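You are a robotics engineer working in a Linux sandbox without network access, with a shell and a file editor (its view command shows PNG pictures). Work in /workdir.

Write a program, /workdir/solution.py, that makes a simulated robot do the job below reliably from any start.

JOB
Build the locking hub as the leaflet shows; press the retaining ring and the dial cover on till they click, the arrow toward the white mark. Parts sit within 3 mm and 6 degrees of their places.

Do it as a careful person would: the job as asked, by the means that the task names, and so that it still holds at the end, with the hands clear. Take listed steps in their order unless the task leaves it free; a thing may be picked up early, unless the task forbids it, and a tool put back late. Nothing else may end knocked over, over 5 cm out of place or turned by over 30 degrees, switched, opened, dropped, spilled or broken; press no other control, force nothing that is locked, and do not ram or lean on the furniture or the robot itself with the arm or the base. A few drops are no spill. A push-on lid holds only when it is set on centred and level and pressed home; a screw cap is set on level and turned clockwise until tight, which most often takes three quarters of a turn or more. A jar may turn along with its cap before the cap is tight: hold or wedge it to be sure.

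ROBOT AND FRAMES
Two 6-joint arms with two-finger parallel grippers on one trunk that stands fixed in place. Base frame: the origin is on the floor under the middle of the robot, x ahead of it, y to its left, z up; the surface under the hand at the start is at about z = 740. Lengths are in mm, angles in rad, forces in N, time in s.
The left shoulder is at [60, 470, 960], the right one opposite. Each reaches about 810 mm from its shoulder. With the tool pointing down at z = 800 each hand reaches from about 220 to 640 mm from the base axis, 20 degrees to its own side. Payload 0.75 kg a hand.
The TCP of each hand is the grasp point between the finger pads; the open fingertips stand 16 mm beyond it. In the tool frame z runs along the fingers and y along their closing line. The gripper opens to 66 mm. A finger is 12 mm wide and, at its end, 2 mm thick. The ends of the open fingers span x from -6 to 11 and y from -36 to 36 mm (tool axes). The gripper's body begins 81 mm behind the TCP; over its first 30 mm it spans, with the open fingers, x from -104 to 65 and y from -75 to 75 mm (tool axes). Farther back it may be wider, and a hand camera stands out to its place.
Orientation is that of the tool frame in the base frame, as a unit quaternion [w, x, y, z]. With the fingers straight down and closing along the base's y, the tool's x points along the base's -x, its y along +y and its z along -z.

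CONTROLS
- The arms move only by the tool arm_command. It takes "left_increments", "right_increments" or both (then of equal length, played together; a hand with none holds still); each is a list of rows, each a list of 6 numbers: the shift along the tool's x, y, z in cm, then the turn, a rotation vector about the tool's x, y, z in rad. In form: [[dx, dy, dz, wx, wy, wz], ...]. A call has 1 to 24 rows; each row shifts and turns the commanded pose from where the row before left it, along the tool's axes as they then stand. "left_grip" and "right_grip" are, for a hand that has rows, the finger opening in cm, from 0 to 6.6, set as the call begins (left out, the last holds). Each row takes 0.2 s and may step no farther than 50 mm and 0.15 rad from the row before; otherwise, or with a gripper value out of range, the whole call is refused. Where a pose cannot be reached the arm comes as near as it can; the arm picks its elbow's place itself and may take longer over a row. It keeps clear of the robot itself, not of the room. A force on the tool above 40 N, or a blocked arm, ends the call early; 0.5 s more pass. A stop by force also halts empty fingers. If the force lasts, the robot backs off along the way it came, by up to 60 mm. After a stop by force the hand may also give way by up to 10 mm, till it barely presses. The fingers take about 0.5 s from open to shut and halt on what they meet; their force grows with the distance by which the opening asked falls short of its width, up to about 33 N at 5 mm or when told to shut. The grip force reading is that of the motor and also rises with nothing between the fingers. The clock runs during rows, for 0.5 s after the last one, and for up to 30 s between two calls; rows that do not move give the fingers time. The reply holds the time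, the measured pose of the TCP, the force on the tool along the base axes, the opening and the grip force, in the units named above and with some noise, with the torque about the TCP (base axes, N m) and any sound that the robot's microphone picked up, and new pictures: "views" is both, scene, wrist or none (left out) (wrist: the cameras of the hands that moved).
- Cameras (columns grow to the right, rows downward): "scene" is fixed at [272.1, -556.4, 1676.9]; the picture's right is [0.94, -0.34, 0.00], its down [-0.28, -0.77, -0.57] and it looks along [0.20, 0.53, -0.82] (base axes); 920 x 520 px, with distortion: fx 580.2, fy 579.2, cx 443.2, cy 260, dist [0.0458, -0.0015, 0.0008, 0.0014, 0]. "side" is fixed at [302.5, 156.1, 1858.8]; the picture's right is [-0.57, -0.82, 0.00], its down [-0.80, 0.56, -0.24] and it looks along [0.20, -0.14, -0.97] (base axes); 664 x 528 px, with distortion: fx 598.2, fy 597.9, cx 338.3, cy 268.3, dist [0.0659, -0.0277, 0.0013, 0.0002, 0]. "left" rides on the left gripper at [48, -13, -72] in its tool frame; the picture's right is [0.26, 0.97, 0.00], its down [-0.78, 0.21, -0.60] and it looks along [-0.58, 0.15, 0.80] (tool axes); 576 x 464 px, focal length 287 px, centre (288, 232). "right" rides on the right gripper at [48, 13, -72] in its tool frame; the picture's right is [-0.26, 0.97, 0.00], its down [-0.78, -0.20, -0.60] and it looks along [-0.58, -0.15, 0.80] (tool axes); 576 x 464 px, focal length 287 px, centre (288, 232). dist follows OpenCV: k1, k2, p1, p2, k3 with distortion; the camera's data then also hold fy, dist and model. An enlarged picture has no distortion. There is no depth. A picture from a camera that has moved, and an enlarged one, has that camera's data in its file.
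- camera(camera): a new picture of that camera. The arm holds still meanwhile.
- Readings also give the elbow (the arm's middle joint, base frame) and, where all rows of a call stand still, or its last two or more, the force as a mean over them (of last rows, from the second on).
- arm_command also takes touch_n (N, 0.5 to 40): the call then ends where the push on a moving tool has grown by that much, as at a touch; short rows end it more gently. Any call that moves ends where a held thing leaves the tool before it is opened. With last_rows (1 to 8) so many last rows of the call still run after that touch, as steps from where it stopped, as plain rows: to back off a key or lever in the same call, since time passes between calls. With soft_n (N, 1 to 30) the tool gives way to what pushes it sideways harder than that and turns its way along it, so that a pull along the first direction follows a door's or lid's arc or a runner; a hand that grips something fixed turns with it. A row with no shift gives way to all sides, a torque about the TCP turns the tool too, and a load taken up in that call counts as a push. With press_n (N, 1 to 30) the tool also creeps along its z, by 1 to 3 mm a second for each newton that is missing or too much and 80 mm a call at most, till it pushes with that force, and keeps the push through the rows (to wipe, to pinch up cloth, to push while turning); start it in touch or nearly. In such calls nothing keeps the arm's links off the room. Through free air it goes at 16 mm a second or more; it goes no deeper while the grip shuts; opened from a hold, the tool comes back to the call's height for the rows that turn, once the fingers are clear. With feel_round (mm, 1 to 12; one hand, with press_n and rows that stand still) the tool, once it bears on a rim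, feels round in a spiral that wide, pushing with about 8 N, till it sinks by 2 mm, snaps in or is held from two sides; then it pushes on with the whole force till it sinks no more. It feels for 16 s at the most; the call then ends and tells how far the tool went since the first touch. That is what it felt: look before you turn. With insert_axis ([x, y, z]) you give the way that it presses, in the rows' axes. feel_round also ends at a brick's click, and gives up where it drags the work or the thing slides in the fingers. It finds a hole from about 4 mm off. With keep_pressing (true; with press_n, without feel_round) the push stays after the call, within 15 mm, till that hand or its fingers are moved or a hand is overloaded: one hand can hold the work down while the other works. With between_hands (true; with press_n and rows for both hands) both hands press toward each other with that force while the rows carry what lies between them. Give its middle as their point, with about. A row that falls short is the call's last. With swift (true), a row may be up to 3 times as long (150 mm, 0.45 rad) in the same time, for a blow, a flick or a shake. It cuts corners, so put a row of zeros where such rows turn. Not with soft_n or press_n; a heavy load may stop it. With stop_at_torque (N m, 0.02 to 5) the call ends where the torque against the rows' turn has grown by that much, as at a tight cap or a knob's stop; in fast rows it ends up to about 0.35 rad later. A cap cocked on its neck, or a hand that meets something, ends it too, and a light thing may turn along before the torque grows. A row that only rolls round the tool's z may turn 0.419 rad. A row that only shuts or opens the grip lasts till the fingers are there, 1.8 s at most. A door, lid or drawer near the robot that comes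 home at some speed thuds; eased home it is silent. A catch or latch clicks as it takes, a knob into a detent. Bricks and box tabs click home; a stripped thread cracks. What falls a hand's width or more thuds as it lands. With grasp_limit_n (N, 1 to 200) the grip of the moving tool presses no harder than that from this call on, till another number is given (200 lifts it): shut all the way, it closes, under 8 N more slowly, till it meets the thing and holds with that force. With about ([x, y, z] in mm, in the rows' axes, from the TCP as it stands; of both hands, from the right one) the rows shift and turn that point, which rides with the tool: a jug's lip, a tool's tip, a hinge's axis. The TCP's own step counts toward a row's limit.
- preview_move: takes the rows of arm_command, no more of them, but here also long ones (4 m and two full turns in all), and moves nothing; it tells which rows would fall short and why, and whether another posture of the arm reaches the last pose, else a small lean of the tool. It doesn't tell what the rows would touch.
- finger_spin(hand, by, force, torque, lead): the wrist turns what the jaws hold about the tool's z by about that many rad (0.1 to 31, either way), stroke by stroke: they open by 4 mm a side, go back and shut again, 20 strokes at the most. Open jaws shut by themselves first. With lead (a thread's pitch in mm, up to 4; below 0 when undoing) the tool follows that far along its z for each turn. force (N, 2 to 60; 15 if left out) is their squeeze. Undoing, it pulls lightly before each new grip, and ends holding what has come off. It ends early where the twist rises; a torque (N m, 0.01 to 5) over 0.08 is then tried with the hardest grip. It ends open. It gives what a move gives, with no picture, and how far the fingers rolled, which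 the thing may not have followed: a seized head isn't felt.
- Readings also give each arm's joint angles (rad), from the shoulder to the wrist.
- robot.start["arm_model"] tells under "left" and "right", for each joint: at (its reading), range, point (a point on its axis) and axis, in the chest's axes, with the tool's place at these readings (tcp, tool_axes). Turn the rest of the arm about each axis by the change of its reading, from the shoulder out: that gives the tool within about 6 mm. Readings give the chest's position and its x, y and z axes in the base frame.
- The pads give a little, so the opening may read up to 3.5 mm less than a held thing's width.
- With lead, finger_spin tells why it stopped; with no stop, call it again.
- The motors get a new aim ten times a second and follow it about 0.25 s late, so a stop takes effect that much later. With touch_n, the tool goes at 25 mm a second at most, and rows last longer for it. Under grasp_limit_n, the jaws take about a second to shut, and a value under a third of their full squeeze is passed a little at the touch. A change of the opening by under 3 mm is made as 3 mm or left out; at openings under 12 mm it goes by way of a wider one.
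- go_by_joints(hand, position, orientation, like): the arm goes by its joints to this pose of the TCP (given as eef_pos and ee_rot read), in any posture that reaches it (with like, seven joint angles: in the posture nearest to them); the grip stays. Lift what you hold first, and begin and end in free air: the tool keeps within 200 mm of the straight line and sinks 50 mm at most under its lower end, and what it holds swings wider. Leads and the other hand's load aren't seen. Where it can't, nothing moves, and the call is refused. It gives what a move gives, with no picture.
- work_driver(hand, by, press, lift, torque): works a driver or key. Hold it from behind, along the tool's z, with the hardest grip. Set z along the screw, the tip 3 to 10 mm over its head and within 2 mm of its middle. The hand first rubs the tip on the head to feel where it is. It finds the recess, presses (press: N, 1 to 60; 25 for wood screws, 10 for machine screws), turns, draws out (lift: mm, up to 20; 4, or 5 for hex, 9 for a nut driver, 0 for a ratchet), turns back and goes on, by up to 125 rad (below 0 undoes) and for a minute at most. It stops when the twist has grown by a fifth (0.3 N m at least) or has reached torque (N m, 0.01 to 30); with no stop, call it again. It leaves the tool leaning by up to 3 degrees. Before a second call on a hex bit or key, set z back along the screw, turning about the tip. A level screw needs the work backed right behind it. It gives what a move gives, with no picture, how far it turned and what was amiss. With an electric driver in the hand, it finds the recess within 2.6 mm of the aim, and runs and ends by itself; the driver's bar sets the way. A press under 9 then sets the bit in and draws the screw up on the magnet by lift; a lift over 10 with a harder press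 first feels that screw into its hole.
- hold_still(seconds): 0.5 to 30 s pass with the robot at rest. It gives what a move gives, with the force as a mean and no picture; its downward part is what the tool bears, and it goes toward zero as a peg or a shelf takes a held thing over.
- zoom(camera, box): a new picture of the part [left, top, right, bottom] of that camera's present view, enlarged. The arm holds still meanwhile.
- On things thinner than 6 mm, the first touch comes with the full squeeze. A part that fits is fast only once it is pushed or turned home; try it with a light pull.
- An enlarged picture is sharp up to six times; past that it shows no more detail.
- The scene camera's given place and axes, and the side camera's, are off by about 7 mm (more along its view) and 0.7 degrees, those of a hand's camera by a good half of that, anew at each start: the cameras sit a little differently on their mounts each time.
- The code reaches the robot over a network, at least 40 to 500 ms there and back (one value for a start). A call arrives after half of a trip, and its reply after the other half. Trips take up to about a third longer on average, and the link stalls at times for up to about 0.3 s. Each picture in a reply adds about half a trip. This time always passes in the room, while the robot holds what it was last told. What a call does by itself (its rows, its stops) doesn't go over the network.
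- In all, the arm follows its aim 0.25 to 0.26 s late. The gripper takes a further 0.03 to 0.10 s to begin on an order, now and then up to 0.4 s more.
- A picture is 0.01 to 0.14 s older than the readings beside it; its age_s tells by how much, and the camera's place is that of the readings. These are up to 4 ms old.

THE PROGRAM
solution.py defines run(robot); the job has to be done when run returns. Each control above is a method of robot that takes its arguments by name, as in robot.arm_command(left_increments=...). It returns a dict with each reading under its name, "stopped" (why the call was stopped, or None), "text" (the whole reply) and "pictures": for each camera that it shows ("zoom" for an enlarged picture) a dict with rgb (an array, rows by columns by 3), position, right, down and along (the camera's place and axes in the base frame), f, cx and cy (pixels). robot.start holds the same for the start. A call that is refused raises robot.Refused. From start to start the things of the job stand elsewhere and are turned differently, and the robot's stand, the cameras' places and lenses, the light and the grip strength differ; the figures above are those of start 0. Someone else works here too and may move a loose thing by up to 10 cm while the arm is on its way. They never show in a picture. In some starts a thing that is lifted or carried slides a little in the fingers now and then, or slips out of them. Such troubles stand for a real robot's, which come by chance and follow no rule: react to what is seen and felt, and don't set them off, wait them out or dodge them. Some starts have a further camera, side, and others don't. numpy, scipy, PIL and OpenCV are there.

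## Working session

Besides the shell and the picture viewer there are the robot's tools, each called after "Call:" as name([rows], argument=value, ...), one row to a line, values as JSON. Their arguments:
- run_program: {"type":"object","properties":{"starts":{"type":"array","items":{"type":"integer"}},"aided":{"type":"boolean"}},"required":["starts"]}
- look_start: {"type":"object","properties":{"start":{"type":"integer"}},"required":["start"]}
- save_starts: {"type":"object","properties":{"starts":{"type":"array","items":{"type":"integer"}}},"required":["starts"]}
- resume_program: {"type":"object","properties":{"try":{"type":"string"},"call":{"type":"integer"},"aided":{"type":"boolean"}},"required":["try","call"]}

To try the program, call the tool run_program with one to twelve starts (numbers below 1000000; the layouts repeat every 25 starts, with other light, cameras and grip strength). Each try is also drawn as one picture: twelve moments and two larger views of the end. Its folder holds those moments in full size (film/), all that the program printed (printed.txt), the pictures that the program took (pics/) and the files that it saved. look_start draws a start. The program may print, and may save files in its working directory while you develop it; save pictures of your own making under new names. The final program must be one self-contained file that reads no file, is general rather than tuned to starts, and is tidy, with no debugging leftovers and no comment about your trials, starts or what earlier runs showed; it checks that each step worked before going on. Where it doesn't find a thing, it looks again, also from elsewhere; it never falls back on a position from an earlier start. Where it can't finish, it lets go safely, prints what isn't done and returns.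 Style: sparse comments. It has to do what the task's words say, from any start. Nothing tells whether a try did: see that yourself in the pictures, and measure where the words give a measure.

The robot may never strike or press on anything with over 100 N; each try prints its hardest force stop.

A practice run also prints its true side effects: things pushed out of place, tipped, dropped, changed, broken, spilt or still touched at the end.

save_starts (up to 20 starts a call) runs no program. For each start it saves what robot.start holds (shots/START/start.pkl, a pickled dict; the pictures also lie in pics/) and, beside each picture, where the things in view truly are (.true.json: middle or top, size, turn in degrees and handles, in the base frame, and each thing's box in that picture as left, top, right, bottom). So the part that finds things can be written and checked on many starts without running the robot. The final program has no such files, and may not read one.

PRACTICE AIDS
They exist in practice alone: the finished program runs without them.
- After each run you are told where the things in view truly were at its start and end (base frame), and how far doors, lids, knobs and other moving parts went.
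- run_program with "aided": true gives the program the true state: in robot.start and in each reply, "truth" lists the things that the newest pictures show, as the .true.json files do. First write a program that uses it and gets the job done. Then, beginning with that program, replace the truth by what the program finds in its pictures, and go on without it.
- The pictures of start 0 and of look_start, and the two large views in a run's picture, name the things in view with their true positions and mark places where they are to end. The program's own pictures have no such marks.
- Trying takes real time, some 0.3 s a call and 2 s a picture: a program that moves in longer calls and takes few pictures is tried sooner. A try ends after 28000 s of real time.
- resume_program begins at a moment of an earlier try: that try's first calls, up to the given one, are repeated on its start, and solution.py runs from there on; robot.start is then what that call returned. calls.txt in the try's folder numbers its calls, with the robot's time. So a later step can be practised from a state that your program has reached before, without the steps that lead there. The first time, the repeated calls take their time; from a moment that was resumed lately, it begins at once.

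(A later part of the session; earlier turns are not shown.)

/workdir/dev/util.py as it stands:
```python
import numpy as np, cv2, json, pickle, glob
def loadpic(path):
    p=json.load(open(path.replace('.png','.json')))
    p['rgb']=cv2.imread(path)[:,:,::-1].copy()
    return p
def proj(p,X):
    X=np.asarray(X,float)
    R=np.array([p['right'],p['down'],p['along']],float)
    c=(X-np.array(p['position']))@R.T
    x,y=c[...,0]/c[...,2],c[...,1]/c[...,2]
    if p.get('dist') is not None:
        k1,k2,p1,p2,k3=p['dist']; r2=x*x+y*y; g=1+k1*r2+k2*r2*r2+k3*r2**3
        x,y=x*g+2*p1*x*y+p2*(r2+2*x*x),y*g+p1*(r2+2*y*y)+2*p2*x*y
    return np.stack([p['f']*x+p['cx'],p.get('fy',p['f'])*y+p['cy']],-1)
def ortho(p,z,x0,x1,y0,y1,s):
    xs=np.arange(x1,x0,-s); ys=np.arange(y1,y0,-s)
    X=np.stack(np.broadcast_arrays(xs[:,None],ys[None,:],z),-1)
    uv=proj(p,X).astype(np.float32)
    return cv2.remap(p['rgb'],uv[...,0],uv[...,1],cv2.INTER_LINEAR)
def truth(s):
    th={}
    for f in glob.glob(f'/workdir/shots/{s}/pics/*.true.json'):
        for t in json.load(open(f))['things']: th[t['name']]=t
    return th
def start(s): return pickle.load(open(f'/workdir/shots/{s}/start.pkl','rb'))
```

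View /workdir/pics/o.png

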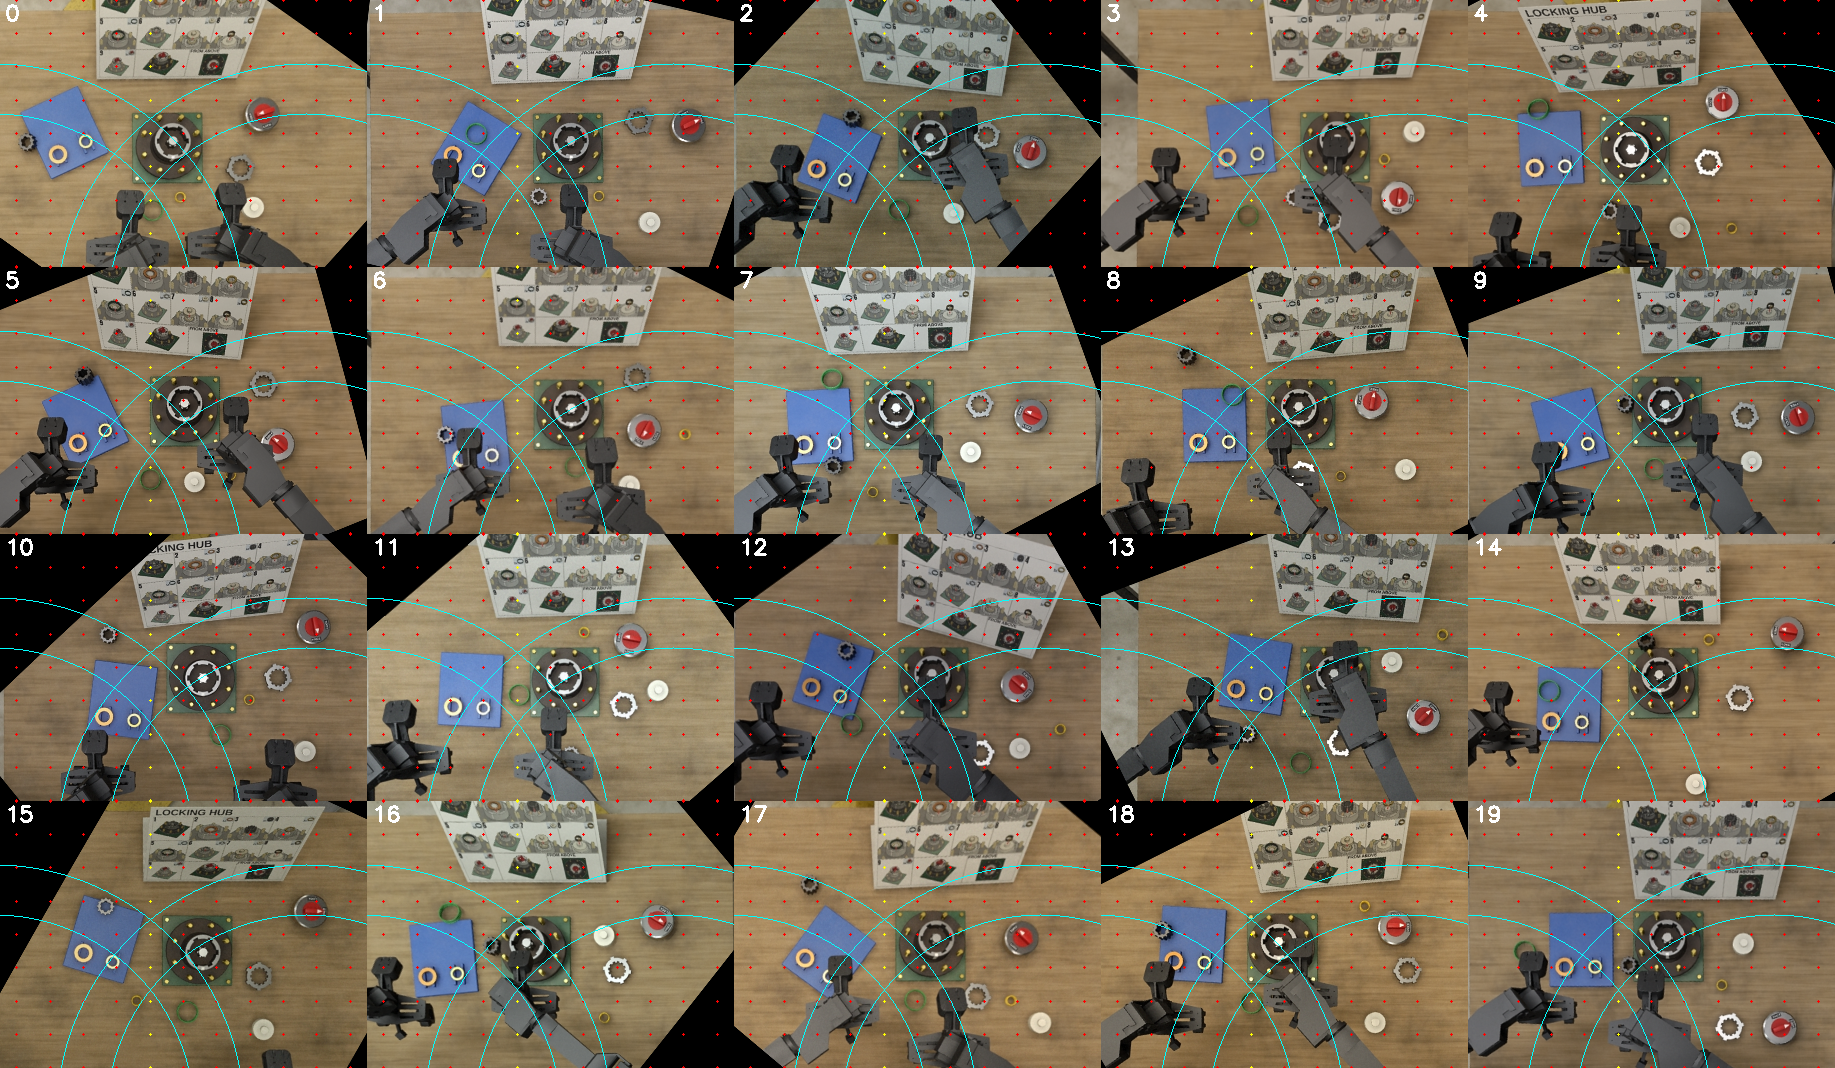

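```bash
cd /workdir
cat > solution.py <<'EOF'
import numpy as np, cv2, os, json, pickle
from scipy.spatial.transform import Rotation as Rot
def quat(q): return Rot.from_quat([q[1],q[2],q[3],q[0]]).as_matrix()
SH={'left':np.array([60,470,960.]),'right':np.array([60,-470,960.])}
def orient(h,p,lean,roll=0):
    d=np.array(p)-SH[h]; a=np.arctan2(d[1],d[0])
    return Rot.from_euler('z',a).as_matrix()@Rot.from_euler('y',-np.radians(lean)).as_matrix()@np.diag([-1,1,-1.])@Rot.from_euler('z',np.radians(roll)).as_matrix()
class A:
    def __init__(s,robot,h):
        s.r=robot;s.h=h;s.last=robot.start
        s.p,s.R=s.read()
    def read(s): return np.array(s.last[s.h+'_eef_pos']),quat(s.last[s.h+'_ee_rot'])
    def go(s,p,R,step=30,**k):
        p=np.array(p,float)
        w=Rot.from_matrix(s.R.T@R).as_rotvec()
        n=int(max(1,np.ceil(np.linalg.norm(p-s.p)/step),np.ceil(np.linalg.norm(w)/0.12)))
        d=(p-s.p)/n; rows=[];Rc=s.R
        for i in range(n):
            rows.append(list(Rc.T@d/10)+list(w/n)); Rc=Rc@Rot.from_rotvec(w/n).as_matrix()
        for i in range(0,n,24):
            s.last=s.r.arm_command(**{s.h+'_increments':rows[i:i+24]},**k)
        s.p,s.R=p,R
        q,Q=s.read()
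        print(s.h,'t',s.last['time_s'],'cmd',p.round(1),'err',(q-p).round(1),np.degrees(Rot.from_matrix(Q@R.T).as_rotvec()).round(2),'F',s.last[s.h+'_ft_force'],'q',s.last[s.h+'_joint angles'],s.last['stopped'])
def run(robot):
    print(os.getcwd())
    R=A(robot,'right');L=A(robot,'left')
    for i in range(3): R.go(R.p,R.R)
    print(R.last['text'])
    p=[420,-300,900]
    R.go(p,orient('right',p,0))
    for i in range(3): R.go(R.p,R.R)
    for ax in range(3):
        for sg in (1,-1):
            for i in range(7):
                d=np.zeros(3);d[ax]=sg*1.5
                R.go(R.p+d,R.R)
    p=[555,-55,900]
    R.go([450,-150,920],orient('right',p,20))
    R.go(p,orient('right',p,25))
    r=robot.camera(camera='right');print(r['text'])
    for ax in range(3):
        for sg in (1,-1):
            for i in range(7):
                d=np.zeros(3);d[ax]=sg*1.5
                R.go(R.p+d,R.R)
    R.go([555,-55,850],R.R)
    robot.camera(camera='right')
    robot.zoom(camera='scene',box=[330,170,570,355])
    robot.zoom(camera='side',box=[290,160,480,330])
    R.go(p,orient('right',p,25))
    R.go(p,orient('right',p,25,85))
    R.go(p,orient('right',p,25,170))
    robot.camera(camera='right')
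    robot.zoom(camera='scene',box=[330,130,570,355])
    R.go([555,-55,850],R.R)
    robot.camera(camera='right')
    print(robot.preview_move(right_increments=[[0,0,-5,0,0,0],[0,0,0,0,0,0.5]])['text'])
EOF
```

```text
(no output)
```

Call:
run_program(starts=[0], aided=true)

```text
start 0: the program ran to its end; ended at 93 s after 106 calls; force stops 0; side effects: none; picture: runs/003_start0/film.png
truly, at the start (base frame, mm): thrust washer middle [539.0, 275.0, 762.0], turned -65.0 degrees; drive gear middle [576.0, 364.0, 759.0], turned -170.0 degrees; return spring middle [374.0, -4.0, 747.0], turned -129.0 degrees; dial spring middle [412.0, -87.0, 746.0], turned -127.0 degrees; clutch ring middle [498.0, -266.0, 746.0], turned 100.0 degrees; cam cup middle [380.0, -301.0, 753.0], turned -125.0 degrees; retaining ring middle [577.0, 193.0, 762.0], turned -65.0 degrees; dial cover middle [651.0, -325.0, 766.0], turned -162.0 degrees
truly, at the end (base frame, mm): thrust washer middle [539.0, 275.0, 762.0], turned -65.0 degrees; drive gear middle [576.0, 364.0, 759.0], turned -170.0 degrees; return spring middle [374.0, -4.0, 747.0], turned -129.0 degrees; dial spring middle [412.0, -87.0, 746.0], turned -127.0 degrees; clutch ring middle [498.0, -266.0, 746.0], turned 100.0 degrees; cam cup middle [380.0, -301.0, 753.0], turned -125.0 degrees; retaining ring middle [577.0, 193.0, 762.0], turned -65.0 degrees; dial cover middle [651.0, -325.0, 766.0], turned -162.0 degrees; leaflet middle [864.0, -50.0, 873.0], turned -90.0 degrees; parts board middle [608.0, 257.0, 750.0], turned -65.0 degrees
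8, 0.0, 0.834, 0.003, 1.037, 0.003] None
right t 74.4 cmd [555.  -55.  907.5] err [ -4.   -1.6 -28.2] [-1.39  2.16 -0.08] F [0.4, -0.7, -4.3] q [0.698, 0.878, 0.0, 0.834, 0.003, 1.04, 0.002] None
right t 75.2 cmd [555. -55. 909.] err [ -4.1  -1.7 -29.7] [-1.39  2.16 -0.08] F [-0.5, -1.3, -4.8] q [0.698, 0.878, 0.0, 0.834, 0.003, 1.042, 0.002] None
right t 76.1 cmd [555.  -55.  910.5] err [ -3.9  -1.4 -29. ] [-1.39  2.16 -0.08] F [0.6, -0.1, -4.3] q [0.698, 0.876, 0.0, 0.827, 0.003, 1.049, 0.002] None
right t 76.9 cmd [555. -55. 909.] err [ -3.6  -1.4 -26.9] [-1.35  2.06 -0.09] F [-1.3, 0.2, -3.9] q [0.698, 0.876, 0.0, 0.826, 0.003, 1.049, 0.002] None
right t 77.7 cmd [555.  -55.  907.5] err [ -3.5  -1.4 -25.4] [-1.35  2.06 -0.09] F [8.6, 7.1, -1.3] q [0.698, 0.878, 0.0, 0.826, 0.003, 1.049, 0.002] None
right t 78.5 cmd [555. -55. 906.] err [ -3.5  -1.3 -23.9] [-1.35  2.06 -0.09] F [6.4, 5.9, -1.6] q [0.698, 0.878, 0.0, 0.826, 0.003, 1.047, 0.002] None
right t 79.4 cmd [555.  -55.  904.5] err [ -2.4  -0.4 -21.9] [-1.12  1.76 -0.05] F [12.0, 10.0, 0.2] q [0.698, 0.878, 0.0, 0.826, 0.003, 1.04, 0.002] None
right t 80.2 cmd [555. -55. 903.] err [ -2.2  -0.2 -20.9] [-1.08  1.65 -0.06] F [13.8, 11.5, 0.4] q [0.698, 0.878, 0.0, 0.827, 0.003, 1.037, 0.002] None
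right t 81.0 cmd [555.  -55.  901.5] err [ -2.3  -0.1 -20.3] [-1.08  1.65 -0.06] F [12.6, 11.7, 0.1] q [0.698, 0.878, 0.0, 0.831, 0.003, 1.033, 0.002] None
right t 81.8 cmd [555. -55. 900.] err [ -2.6  -0.6 -21.2] [-1.08  1.65 -0.06] F [12.2, 10.9, 0.1] q [0.698, 0.878, 0.0, 0.838, 0.003, 1.026, 0.002] None
right t 82.8 cmd [555. -55. 850.] err [0.6 1.9 9.1] [ 0.5  -0.26 -0.12] F [2.1, 1.7, 3.9] q [0.698, 0.878, 0.0, 0.916, 0.005, 0.902, 0.0] None
right t 84.5 cmd [555. -55. 900.] err [ -2.7  -1.3 -23.1] [-1.12  1.76 -0.05] F [-3.2, -1.6, -4.1] q [0.698, 0.878, 0.0, 0.845, 0.005, 1.019, -0.002] None
right t 87.7 cmd [555. -55. 900.] err [ -2.1  -2.4 -20.2] [-1.4   1.83  0.08] F [-3.2, -3.6, -4.0] q [0.696, 0.876, 0.0, 0.834, 0.005, 1.035, 1.477] None
right t 90.9 cmd [555. -55. 900.] err [ -2.1  -2.  -22.6] [-1.36  1.7   0.24] F [-0.3, -1.1, -3.3] q [0.696, 0.876, 0.0, 0.841, 0.003, 1.025, 2.96] None
right t 92.4 cmd [555. -55. 850.] err [1.1 1.  9.9] [ 0.53 -0.27 -0.05] F [2.5, 1.3, 3.5] q [0.696, 0.878, 0.0, 0.915, 0.003, 0.904, 2.965] None
right hand would fall short: row 2 (row 2: joint 6 at its end (1 is at the shoulder); short by 3.0 mm and 0.384 rad; another posture of the arm reaches the last pose)
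```

```bash
cd /workdir; sed 's/ None$//; s/^right t //; s/ 0.0, / /' runs/003_start0/printed.txt | cut -c1-170 | head -118
```

```text
/workdir/runs/003_start0
0.8 cmd [ 277.9  -83.9 1058.1] err [-0.5 -0.5  0. ] [-0.23 -0.    0.  ] F [-3.4, -5.3, -3.9] q [1.058, 0.307, 1.164, 0.002, 1.686, 1.056]
1.7 cmd [ 277.9  -83.9 1058.1] err [-0.5 -0.5  0. ] [-0.23 -0.    0.  ] F [-3.4, -5.9, -3.6] q [1.058, 0.307, 1.164, 0.002, 1.686, 1.056]
2.5 cmd [ 277.9  -83.9 1058.1] err [-0.5 -0.5  0. ] [-0.23 -0.    0.  ] F [-3.1, -5.5, -3.2] q [1.058, 0.307, 1.164, 0.002, 1.686, 1.056]
time_s: 2.5
left_eef_pos: [269.1, 111.2, 1085.5]
left_ee_rot: [-0.003, 1.0, 0.005]
left_ft_force: [0.9, -0.1, 0.4]
left_mean force: [0.72, -0.01, 0.12]
left_moment: [-0.11, 0.03, 0.01]
left_width: 66.0
left_gripper_force: 0.0
left_joint angles: [1.044, 0.209, 1.213, 0.0, 1.73, 1.044]
left_elbow: [121.1, 366.0, 1241.1]
right_eef_pos: [277.4, -84.4, 1058.1]
right_ee_rot: [-0.004, 1.0, -0.007]
right_ft_force: [-3.1, -5.5, -3.2]
right_mean force: [-3.32, -5.99, -3.94]
right_moment: [0.12, -0.15, 0.01]
right_width: 66.0
right_gripper_force: 0.0
right_joint angles: [1.058, 0.307, 1.164, 0.002, 1.686, 1.056]
right_elbow: [131.8, -341.8, 1228.2]
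right joints allow a turn about the tool's z of: [1.92, -4.014]
chest position: [-0.0, -0.1, 960.0]
chest axes: [[1.0, 0.0], [0.0, 1.0, 0.0], [0.0, 0.0, 1.0]]
5.4 cmd [ 420. -300.  900.] err [3.3 2.8 6.5] [ 0.91 -0.38 -0.21] F [0.9, 0.6, 2.9] q [0.438, 0.243, 1.778, 0.012, 1.108, -0.005]
6.2 cmd [ 420. -300.  900.] err [3.4 2.5 5.8] [ 0.66 -0.32 -0.1 ] F [1.3, 1.4, 3.4] q [0.438, 0.244, 1.778, 0.01, 1.108, -0.007]
7.0 cmd [ 420. -300.  900.] err [3.4 2.5 5.8] [ 0.66 -0.32 -0.1 ] F [0.9, 1.1, 3.3] q [0.438, 0.244, 1.778, 0.01, 1.108, -0.007]
7.8 cmd [ 420. -300.  900.] err [3.4 2.5 5.8] [ 0.66 -0.32 -0.1 ] F [0.4, 2.3, 3.5] q [0.438, 0.244, 1.778, 0.01, 1.108, -0.007]
8.7 cmd [ 421.5 -300.   900. ] err [1.6 2.3 4.8] [ 0.61 -0.1  -0.1 ] F [-1.8, -0.5, 1.0] q [0.438, 0.248, 1.778, 0.01, 1.108, -0.007]
9.5 cmd [ 423. -300.  900.] err [-0.1  2.3  3.7] [ 0.61 -0.1  -0.1 ] F [-5.0, -0.8, -0.6] q [0.438, 0.25, 1.778, 0.01, 1.108, -0.007]
10.3 cmd [ 424.5 -300.   900. ] err [-1.2  1.6  2.8] [ 0.58  0.01 -0.1 ] F [-6.0, -1.5, -0.2] q [0.436, 0.251, 1.778, 0.01, 1.108, -0.009]
11.2 cmd [ 426. -300.  900.] err [-1.6  2.   1.7] [ 0.45  0.1  -0.1 ] F [-6.5, -2.9, -0.6] q [0.436, 0.257, 1.775, 0.01, 1.108, -0.009]
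12.0 cmd [ 427.5 -300.   900. ] err [-2.1  1.8  1.7] [ 0.58  0.01 -0.1 ] F [-8.8, -3.2, -0.7] q [0.435, 0.26, 1.772, 0.01, 1.108, -0.01]
12.9 cmd [ 429. -300.  900.] err [-1.7  1.2  1.2] [ 0.58  0.01 -0.1 ] F [-7.1, -3.3, -2.1] q [0.431, 0.265, 1.765, 0.01, 1.108, -0.014]
13.7 cmd [ 430.5 -300.   900. ] err [-1.5  2.1  1.2] [ 0.58  0.01 -0.1 ] F [-7.1, -2.0, -1.7] q [0.431, 0.271, 1.758, 0.01, 1.112, -0.014]
14.5 cmd [ 429. -300.  900.] err [-0.2  2.   1.2] [ 0.45  0.1  -0.1 ] F [-1.6, -0.1, -0.2] q [0.431, 0.271, 1.758, 0.01, 1.114, -0.014]
15.4 cmd [ 427.5 -300.   900. ] err [1.3 2.  1.2] [ 0.45  0.1  -0.1 ] F [2.6, 0.6, 2.0] q [0.431, 0.271, 1.758, 0.01, 1.114, -0.014]
16.2 cmd [ 426. -300.  900.] err [ 0.6  1.9 -0.2] [ 0.37  0.44 -0.21] F [4.1, 1.5, 2.1] q [0.433, 0.271, 1.763, 0.01, 1.114, -0.01]
17.0 cmd [ 424.5 -300.   900. ] err [ 0.1  0.7 -2.3] [ 0.3   0.77 -0.21] F [5.2, 2.4, 1.3] q [0.433, 0.271, 1.772, 0.01, 1.112, -0.01]
17.9 cmd [ 423. -300.  900.] err [-0.4  0.2 -4.5] [ 0.11  1.08 -0.21] F [6.5, 2.7, 0.0] q [0.435, 0.271, 1.778, 0.01, 1.11, -0.01]
18.7 cmd [ 421.5 -300.   900. ] err [ 0.  -0.2 -5.7] [ 0.06  1.31 -0.21] F [7.4, 2.6, 0.2] q [0.435, 0.271, 1.784, 0.01, 1.108, -0.009]
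19.5 cmd [ 420. -300.  900.] err [-0.4  0.2 -7.2] [-0.08  1.39 -0.21] F [7.6, 2.4, -0.5] q [0.438, 0.271, 1.789, 0.01, 1.107, -0.007]
20.4 cmd [ 420.  -298.5  900. ] err [-0.9 -0.3 -6.9] [-0.08  1.39 -0.21] F [5.6, 1.4, -1.3] q [0.44, 0.271, 1.789, 0.01, 1.107, -0.003]
21.2 cmd [ 420. -297.  900.] err [-1.3 -0.7 -7. ] [-0.08  1.39 -0.1 ] F [1.2, 0.2, -2.6] q [0.443, 0.271, 1.789, 0.01, 1.107, -0.002]
22.0 cmd [ 420.  -295.5  900. ] err [-2.1 -0.7 -7.1] [-0.08  1.39 -0.1 ] F [0.7, -0.3, -2.6] q [0.447, 0.271, 1.789, 0.01, 1.107, 0.003]
22.9 cmd [ 420. -294.  900.] err [-3.  -0.6 -7.1] [-0.08  1.39 -0.1 ] F [-1.4, -1.0, -3.0] q [0.452, 0.271, 1.789, 0.01, 1.107, 0.007]
23.7 cmd [ 420.  -292.5  900. ] err [-3.1 -0.9 -6.5] [-0.08  1.39 -0.21] F [-2.6, -1.9, -4.0] q [0.456, 0.271, 1.787, 0.01, 1.107, 0.01]
24.5 cmd [ 420. -291.  900.] err [-2.9 -0.8 -6.1] [-0.05  1.28 -0.21] F [-3.2, -2.6, -3.2] q [0.457, 0.271, 1.785, 0.01, 1.107, 0.014]
25.3 cmd [ 420.  -289.5  900. ] err [-2.7 -0.9 -4.9] [-0.    1.06 -0.21] F [-3.0, -3.5, -2.9] q [0.461, 0.271, 1.78, 0.01, 1.11, 0.017]
26.2 cmd [ 420. -291.  900.] err [-2.6  0.6 -4.8] [-0.    1.06 -0.21] F [-2.1, -1.3, -3.6] q [0.461, 0.271, 1.78, 0.01, 1.11, 0.017]
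27.0 cmd [ 420.  -292.5  900. ] err [-2.6  2.1 -4.8] [-0.    1.06 -0.1 ] F [0.2, 1.5, -2.6] q [0.461, 0.271, 1.78, 0.01, 1.11, 0.017]
27.9 cmd [ 420. -294.  900.] err [-2.1  2.3 -4.8] [-0.    1.06 -0.1 ] F [1.7, 1.4, -1.0] q [0.457, 0.271, 1.78, 0.01, 1.11, 0.014]
28.7 cmd [ 420.  -295.5  900. ] err [-1.5  2.7 -4.9] [-0.    1.06 -0.1 ] F [5.2, 2.9, 0.0] q [0.454, 0.271, 1.78, 0.01, 1.11, 0.009]
29.6 cmd [ 420. -297.  900.] err [-0.8  3.  -4.7] [-0.    1.06 -0.1 ] F [6.4, 3.3, -0.2] q [0.45, 0.271, 1.78, 0.01, 1.11, 0.005]
30.4 cmd [ 420.  -298.5  900. ] err [-0.3  2.3 -5.8] [-0.03  1.17 -0.1 ] F [6.6, 3.2, -0.3] q [0.445, 0.271, 1.784, 0.01, 1.107, 0.0]
31.2 cmd [ 420. -300.  900.] err [-0.5  2.5 -6.6] [-0.03  1.17 -0.1 ] F [8.0, 3.3, -0.3] q [0.443, 0.271, 1.787, 0.01, 1.105, -0.003]
32.0 cmd [ 420.  -300.   901.5] err [-0.4  2.3 -8.1] [-0.03  1.17 -0.1 ] F [7.2, 4.7, 0.3] q [0.443, 0.271, 1.787, 0.01, 1.105, -0.003]
32.9 cmd [ 420. -300.  903.] err [-1.2  2.  -9. ] [-0.03  1.17 -0.1 ] F [7.7, 4.9, -1.7] q [0.442, 0.267, 1.789, 0.01, 1.105, -0.003]
33.7 cmd [ 420.  -300.   904.5] err [ -1.5   1.5 -10.5] [-0.08  1.39 -0.1 ] F [4.4, 2.6, -2.8] q [0.442, 0.267, 1.789, 0.01, 1.108, -0.003]
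34.5 cmd [ 420. -300.  906.] err [ -2.    0.9 -10.1] [-0.08  1.39 -0.1 ] F [4.8, 2.7, -2.9] q [0.442, 0.262, 1.789, 0.01, 1.114, -0.005]
35.4 cmd [ 420.  -300.   907.5] err [ -2.7   0.8 -11.5] [-0.24  1.59 -0.1 ] F [1.3, 1.8, -5.0] q [0.442, 0.262, 1.789, 0.01, 1.117, -0.005]
36.2 cmd [ 420. -300.  909.] err [ -3.5   0.1 -11.9] [-0.26  1.7  -0.1 ] F [0.5, 0.4, -3.6] q [0.442, 0.26, 1.789, 0.01, 1.124, -0.005]
37.0 cmd [ 420.  -300.   910.5] err [ -4.2  -0.4 -12.2] [-0.29  1.81 -0.1 ] F [0.8, 1.2, -5.0] q [0.44, 0.257, 1.789, 0.01, 1.127, -0.005]
37.9 cmd [ 420. -300.  909.] err [ -4.2  -0.4 -10.7] [-0.29  1.81 -0.1 ] F [0.6, 1.1, -4.9] q [0.44, 0.257, 1.789, 0.01, 1.127, -0.005]
38.7 cmd [ 420.  -300.   907.5] err [-4.  -0.3 -9.2] [-0.26  1.7  -0.1 ] F [2.2, 1.4, -2.3] q [0.44, 0.257, 1.789, 0.01, 1.126, -0.005]
39.5 cmd [ 420. -300.  906.] err [-3.3  0.3 -8. ] [-0.24  1.59 -0.1 ] F [4.0, 1.7, -1.8] q [0.44, 0.257, 1.789, 0.01, 1.122, -0.005]
40.3 cmd [ 420.  -300.   904.5] err [-2.3  0.7 -6.5] [-0.05  1.28 -0.1 ] F [5.9, 3.2, -0.6] q [0.44, 0.257, 1.789, 0.01, 1.117, -0.005]
41.2 cmd [ 420. -300.  903.] err [-1.4  0.8 -5.1] [-0.    1.06 -0.1 ] F [5.7, 3.5, -0.3] q [0.44, 0.257, 1.789, 0.01, 1.112, -0.005]
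42.1 cmd [ 420.  -300.   901.5] err [-1.   1.  -3.7] [ 0.13  0.97 -0.1 ] F [6.8, 3.1, 0.5] q [0.44, 0.257, 1.789, 0.01, 1.11, -0.005]
42.9 cmd [ 420. -300.  900.] err [-1.   1.2 -3.3] [ 0.16  0.86 -0.1 ] F [6.0, 3.2, 0.6] q [0.44, 0.257, 1.794, 0.01, 1.103, -0.005]
44.9 cmd [ 450. -150.  920.] err [-2.3 -5.   0.3] [ 0.14  0.71 -0.36] F [-5.9, -5.3, -0.6] q [0.677, 0.337, 1.627, 0.019, 0.836, -0.024]
46.6 cmd [555. -55. 900.] err [-1.9 -2.4  4.1] [-0.04  0.17 -0.08] F [-11.6, -8.5, -1.6] q [0.696, 0.827, 0.857, 0.002, 1.025, 0.002]
taken
47.6 cmd [556.5 -55.  900. ] err [-0.9 -0.1  4.5] [-0.04  0.17 -0.08] F [-10.7, -10.9, -2.2] q [0.696, 0.843, 0.826, 0.0, 1.038, 0.002]
48.5 cmd [558. -55. 900.] err [-0.9  0.9  3.8] [ 0.02  0.07 -0.2 ] F [-12.4, -10.5, -1.6] q [0.696, 0.853, 0.81, 0.0, 1.044, 0.002]
49.3 cmd [559.5 -55.  900. ] err [-2.4  0.9  3.3] [-0.04  0.17 -0.08] F [-11.9, -9.6, -1.5] q [0.696, 0.853, 0.81, 0.0, 1.044, 0.0]
50.1 cmd [561. -55. 900.] err [-2.2  1.5  3. ] [-0.    0.06 -0.09] F [-13.4, -10.0, -2.2] q [0.696, 0.862, 0.794, 0.0, 1.051, -0.002]
51.0 cmd [562.5 -55.  900. ] err [-2.5  1.8  3.1] [-0.    0.06 -0.09] F [-12.6, -10.5, -2.2] q [0.695, 0.871, 0.777, 0.002, 1.059, -0.002]
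51.8 cmd [564. -55. 900.] err [-2.2  1.   3.2] [-0.08  0.03 -0.22] F [-13.3, -9.8, -0.4] q [0.691, 0.876, 0.766, 0.002, 1.065, -0.005]
52.6 cmd [565.5 -55.  900. ] err [-2.9  1.6  2.2] [-0.08  0.03 -0.22] F [-13.5, -10.4, -2.5] q [0.691, 0.881, 0.759, 0.002, 1.066, -0.005]
53.4 cmd [564. -55. 900.] err [-1.4  1.6  2.2] [-0.08  0.03 -0.22] F [3.8, 2.9, 2.4] q [0.691, 0.881, 0.759, 0.002, 1.066, -0.005]
54.4 cmd [562.5 -55.  900. ] err [-1.   1.2 -1.6] [-0.12  0.38 -0.07] F [5.5, 5.2, 2.6] q [0.691, 0.883, 0.77, 0.005, 1.059, -0.005]
55.2 cmd [561. -55. 900.] err [ 0.2  1.4 -2.7] [ 0.    0.45 -0.19] F [5.8, 4.9, 1.6] q [0.691, 0.883, 0.775, 0.007, 1.056, -0.005]
56.0 cmd [559.5 -55.  900. ] err [ 0.7  0.5 -7.4] [-0.2   0.61 -0.09] F [7.7, 6.4, 2.3] q [0.691, 0.883, 0.789, 0.007, 1.047, -0.005]
56.9 cmd [558. -55. 900.] err [  0.6  -1.  -13.1] [-0.61  1.08 -0.13] F [9.6, 8.3, 0.9] q [0.691, 0.883, 0.805, 0.007, 1.04, -0.005]
57.7 cmd [556.5 -55.  900. ] err [  0.2  -2.5 -19.6] [-0.92  1.59 -0.15] F [12.5, 10.8, -0.1] q [0.691, 0.883, 0.824, 0.007, 1.03, -0.005]
58.5 cmd [555. -55. 900.] err [ -0.7  -3.5 -24.6] [-1.25  1.86 -0.21] F [14.2, 11.4, -0.5] q [0.693, 0.881, 0.84, 0.007, 1.023, -0.005]
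59.3 cmd [555.  -53.5 900. ] err [ -1.7  -4.  -24.3] [-1.25  1.86 -0.21] F [3.2, 2.6, -3.7] q [0.695, 0.881, 0.841, 0.005, 1.023, -0.002]
60.2 cmd [555. -52. 900.] err [ -1.8  -3.6 -21. ] [-1.07  1.68 -0.2 ] F [-3.3, -3.0, -4.5] q [0.698, 0.881, 0.831, 0.005, 1.03, 0.002]
61.0 cmd [555.  -50.5 900. ] err [ -2.2  -3.7 -19.4] [-1.02  1.56 -0.17] F [-3.2, -3.9, -3.1] q [0.7, 0.881, 0.826, 0.003, 1.031, 0.003]
61.8 cmd [555. -49. 900.] err [ -0.4  -3.  -13.4] [-0.54  1.23 -0.1 ] F [-5.7, -5.5, -3.0] q [0.7, 0.881, 0.808, 0.003, 1.04, 0.005]
62.6 cmd [555.  -47.5 900. ] err [-0.6 -1.9 -9.2] [-0.28  0.82 -0.07] F [-7.8, -7.2, -3.2] q [0.705, 0.881, 0.796, 0.002, 1.044, 0.009]
63.5 cmd [555. -46. 900.] err [-0.3 -1.5 -4.7] [-0.07  0.66 -0.17] F [-9.0, -8.3, -1.8] q [0.707, 0.88, 0.784, 0.0, 1.051, 0.012]
64.3 cmd [555.  -44.5 900. ] err [-0.7 -2.  -3.3] [-0.03  0.55 -0.18] F [-9.8, -9.4, -1.6] q [0.709, 0.88, 0.78, 0.0, 1.052, 0.014]
65.1 cmd [555. -46. 900.] err [-0.8 -0.1 -3.2] [-0.03  0.55 -0.18] F [6.5, 5.2, 2.4] q [0.709, 0.881, 0.778, 0.0, 1.052, 0.016]
66.0 cmd [555.  -47.5 900. ] err [-1.4  1.1 -5.7] [-0.07  0.66 -0.17] F [4.2, 4.8, 0.4] q [0.709, 0.881, 0.785, 0.0, 1.049, 0.016]
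66.9 cmd [555. -49. 900.] err [-2.4  1.7 -8.9] [-0.43  0.91 -0.12] F [8.8, 7.7, 1.2] q [0.709, 0.881, 0.796, 0.0, 1.045, 0.014]
67.7 cmd [555.  -50.5 900. ] err [ -2.6   1.3 -13.1] [-0.67  1.18 -0.02] F [9.6, 9.5, 0.6] q [0.707, 0.881, 0.806, 0.0, 1.04, 0.012]
68.5 cmd [555. -52. 900.] err [ -3.1   0.9 -16.7] [-0.86  1.37 -0.06] F [11.5, 9.4, 0.7] q [0.705, 0.881, 0.817, 0.0, 1.035, 0.009]
69.4 cmd [555.  -53.5 900. ] err [ -3.5   1.3 -19.4] [-0.94  1.58 -0.04] F [12.3, 11.5, 0.4] q [0.703, 0.881, 0.826, 0.002, 1.031, 0.007]
70.2 cmd [555. -55. 900.] err [ -3.2   1.  -21.7] [-1.08  1.65 -0.06] F [12.1, 11.2, -0.8] q [0.702, 0.881, 0.833, 0.002, 1.026, 0.003]
71.0 cmd [555.  -55.  901.5] err [ -3.2   1.  -23.2] [-1.08  1.65 -0.06] F [4.8, 4.8, -2.5] q [0.702, 0.881, 0.833, 0.003, 1.026, 0.003]
71.9 cmd [555. -55. 903.] err [ -3.5   0.7 -24.9] [-1.12  1.76 -0.05] F [4.9, 5.6, -3.5] q [0.702, 0.881, 0.833, 0.003, 1.03, 0.003]
72.7 cmd [555.  -55.  904.5] err [ -4.2  -0.2 -26.9] [-1.35  2.06 -0.09] F [2.3, 1.2, -3.7] q [0.702, 0.881, 0.834, 0.003, 1.035, 0.003]
73.5 cmd [555. -55. 906.] err [ -3.7  -0.8 -26.6] [-1.35  2.06 -0.09] F [3.7, 3.6, -3.8] q [0.7, 0.878, 0.834, 0.003, 1.037, 0.003]
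74.4 cmd [555.  -55.  907.5] err [ -4.   -1.6 -28.2] [-1.39  2.16 -0.08] F [0.4, -0.7, -4.3] q [0.698, 0.878, 0.834, 0.003, 1.04, 0.002]
75.2 cmd [555. -55. 909.] err [ -4.1  -1.7 -29.7] [-1.39  2.16 -0.08] F [-0.5, -1.3, -4.8] q [0.698, 0.878, 0.834, 0.003, 1.042, 0.002]
76.1 cmd [555.  -55.  910.5] err [ -3.9  -1.4 -29. ] [-1.39  2.16 -0.08] F [0.6, -0.1, -4.3] q [0.698, 0.876, 0.827, 0.003, 1.049, 0.002]
76.9 cmd [555. -55. 909.] err [ -3.6  -1.4 -26.9] [-1.35  2.06 -0.09] F [-1.3, 0.2, -3.9] q [0.698, 0.876, 0.826, 0.003, 1.049, 0.002]
77.7 cmd [555.  -55.  907.5] err [ -3.5  -1.4 -25.4] [-1.35  2.06 -0.09] F [8.6, 7.1, -1.3] q [0.698, 0.878, 0.826, 0.003, 1.049, 0.002]
78.5 cmd [555. -55. 906.] err [ -3.5  -1.3 -23.9] [-1.35  2.06 -0.09] F [6.4, 5.9, -1.6] q [0.698, 0.878, 0.826, 0.003, 1.047, 0.002]
79.4 cmd [555.  -55.  904.5] err [ -2.4  -0.4 -21.9] [-1.12  1.76 -0.05] F [12.0, 10.0, 0.2] q [0.698, 0.878, 0.826, 0.003, 1.04, 0.002]
80.2 cmd [555. -55. 903.] err [ -2.2  -0.2 -20.9] [-1.08  1.65 -0.06] F [13.8, 11.5, 0.4] q [0.698, 0.878, 0.827, 0.003, 1.037, 0.002]
81.0 cmd [555.  -55.  901.5] err [ -2.3  -0.1 -20.3] [-1.08  1.65 -0.06] F [12.6, 11.7, 0.1] q [0.698, 0.878, 0.831, 0.003, 1.033, 0.002]
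81.8 cmd [555. -55. 900.] err [ -2.6  -0.6 -21.2] [-1.08  1.65 -0.06] F [12.2, 10.9, 0.1] q [0.698, 0.878, 0.838, 0.003, 1.026, 0.002]
82.8 cmd [555. -55. 850.] err [0.6 1.9 9.1] [ 0.5  -0.26 -0.12] F [2.1, 1.7, 3.9] q [0.698, 0.878, 0.916, 0.005, 0.902, 0.0]
```

```bash
cd /workdir; ls runs/003_start0/pics/*.png; cat > dev/mont.py <<'EOF'
import sys,cv2,numpy as np
# usage: mont.py out cols height files...
out,cols,h=sys.argv[1],int(sys.argv[2]),int(sys.argv[3])
ims=[]
for f in sys.argv[4:]:
    im=cv2.imread(f); im=cv2.resize(im,(int(im.shape[1]*h/im.shape[0]),h),interpolation=cv2.INTER_AREA)
    cv2.putText(im,f.split('/')[-1][:-4],(4,14),0,0.45,(255,0,255),1); ims.append(im)
rows=[np.hstack(ims[i:i+cols]) for i in range(0,len(ims),cols)]
W=max(r.shape[1] for r in rows)
cv2.imwrite(out,np.vstack([np.pad(r,((0,0),(0,W-r.shape[1]),(0,0))) for r in rows]))
EOF
python3 dev/mont.py pics/m.png 3 440 $(ls runs/003_start0/pics/*.png | grep -v /000_)
```

```text
runs/003_start0/pics/000_left.png
runs/003_start0/pics/000_right.png
runs/003_start0/pics/000_scene.png
runs/003_start0/pics/000_side.png
runs/003_start0/pics/060_right.png
runs/003_start0/pics/111_right.png
runs/003_start0/pics/112_zoom.png
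runs/003_start0/pics/113_zoom.png
runs/003_start0/pics/118_right.png
runs/003_start0/pics/119_zoom.png
runs/003_start0/pics/121_right.png
```

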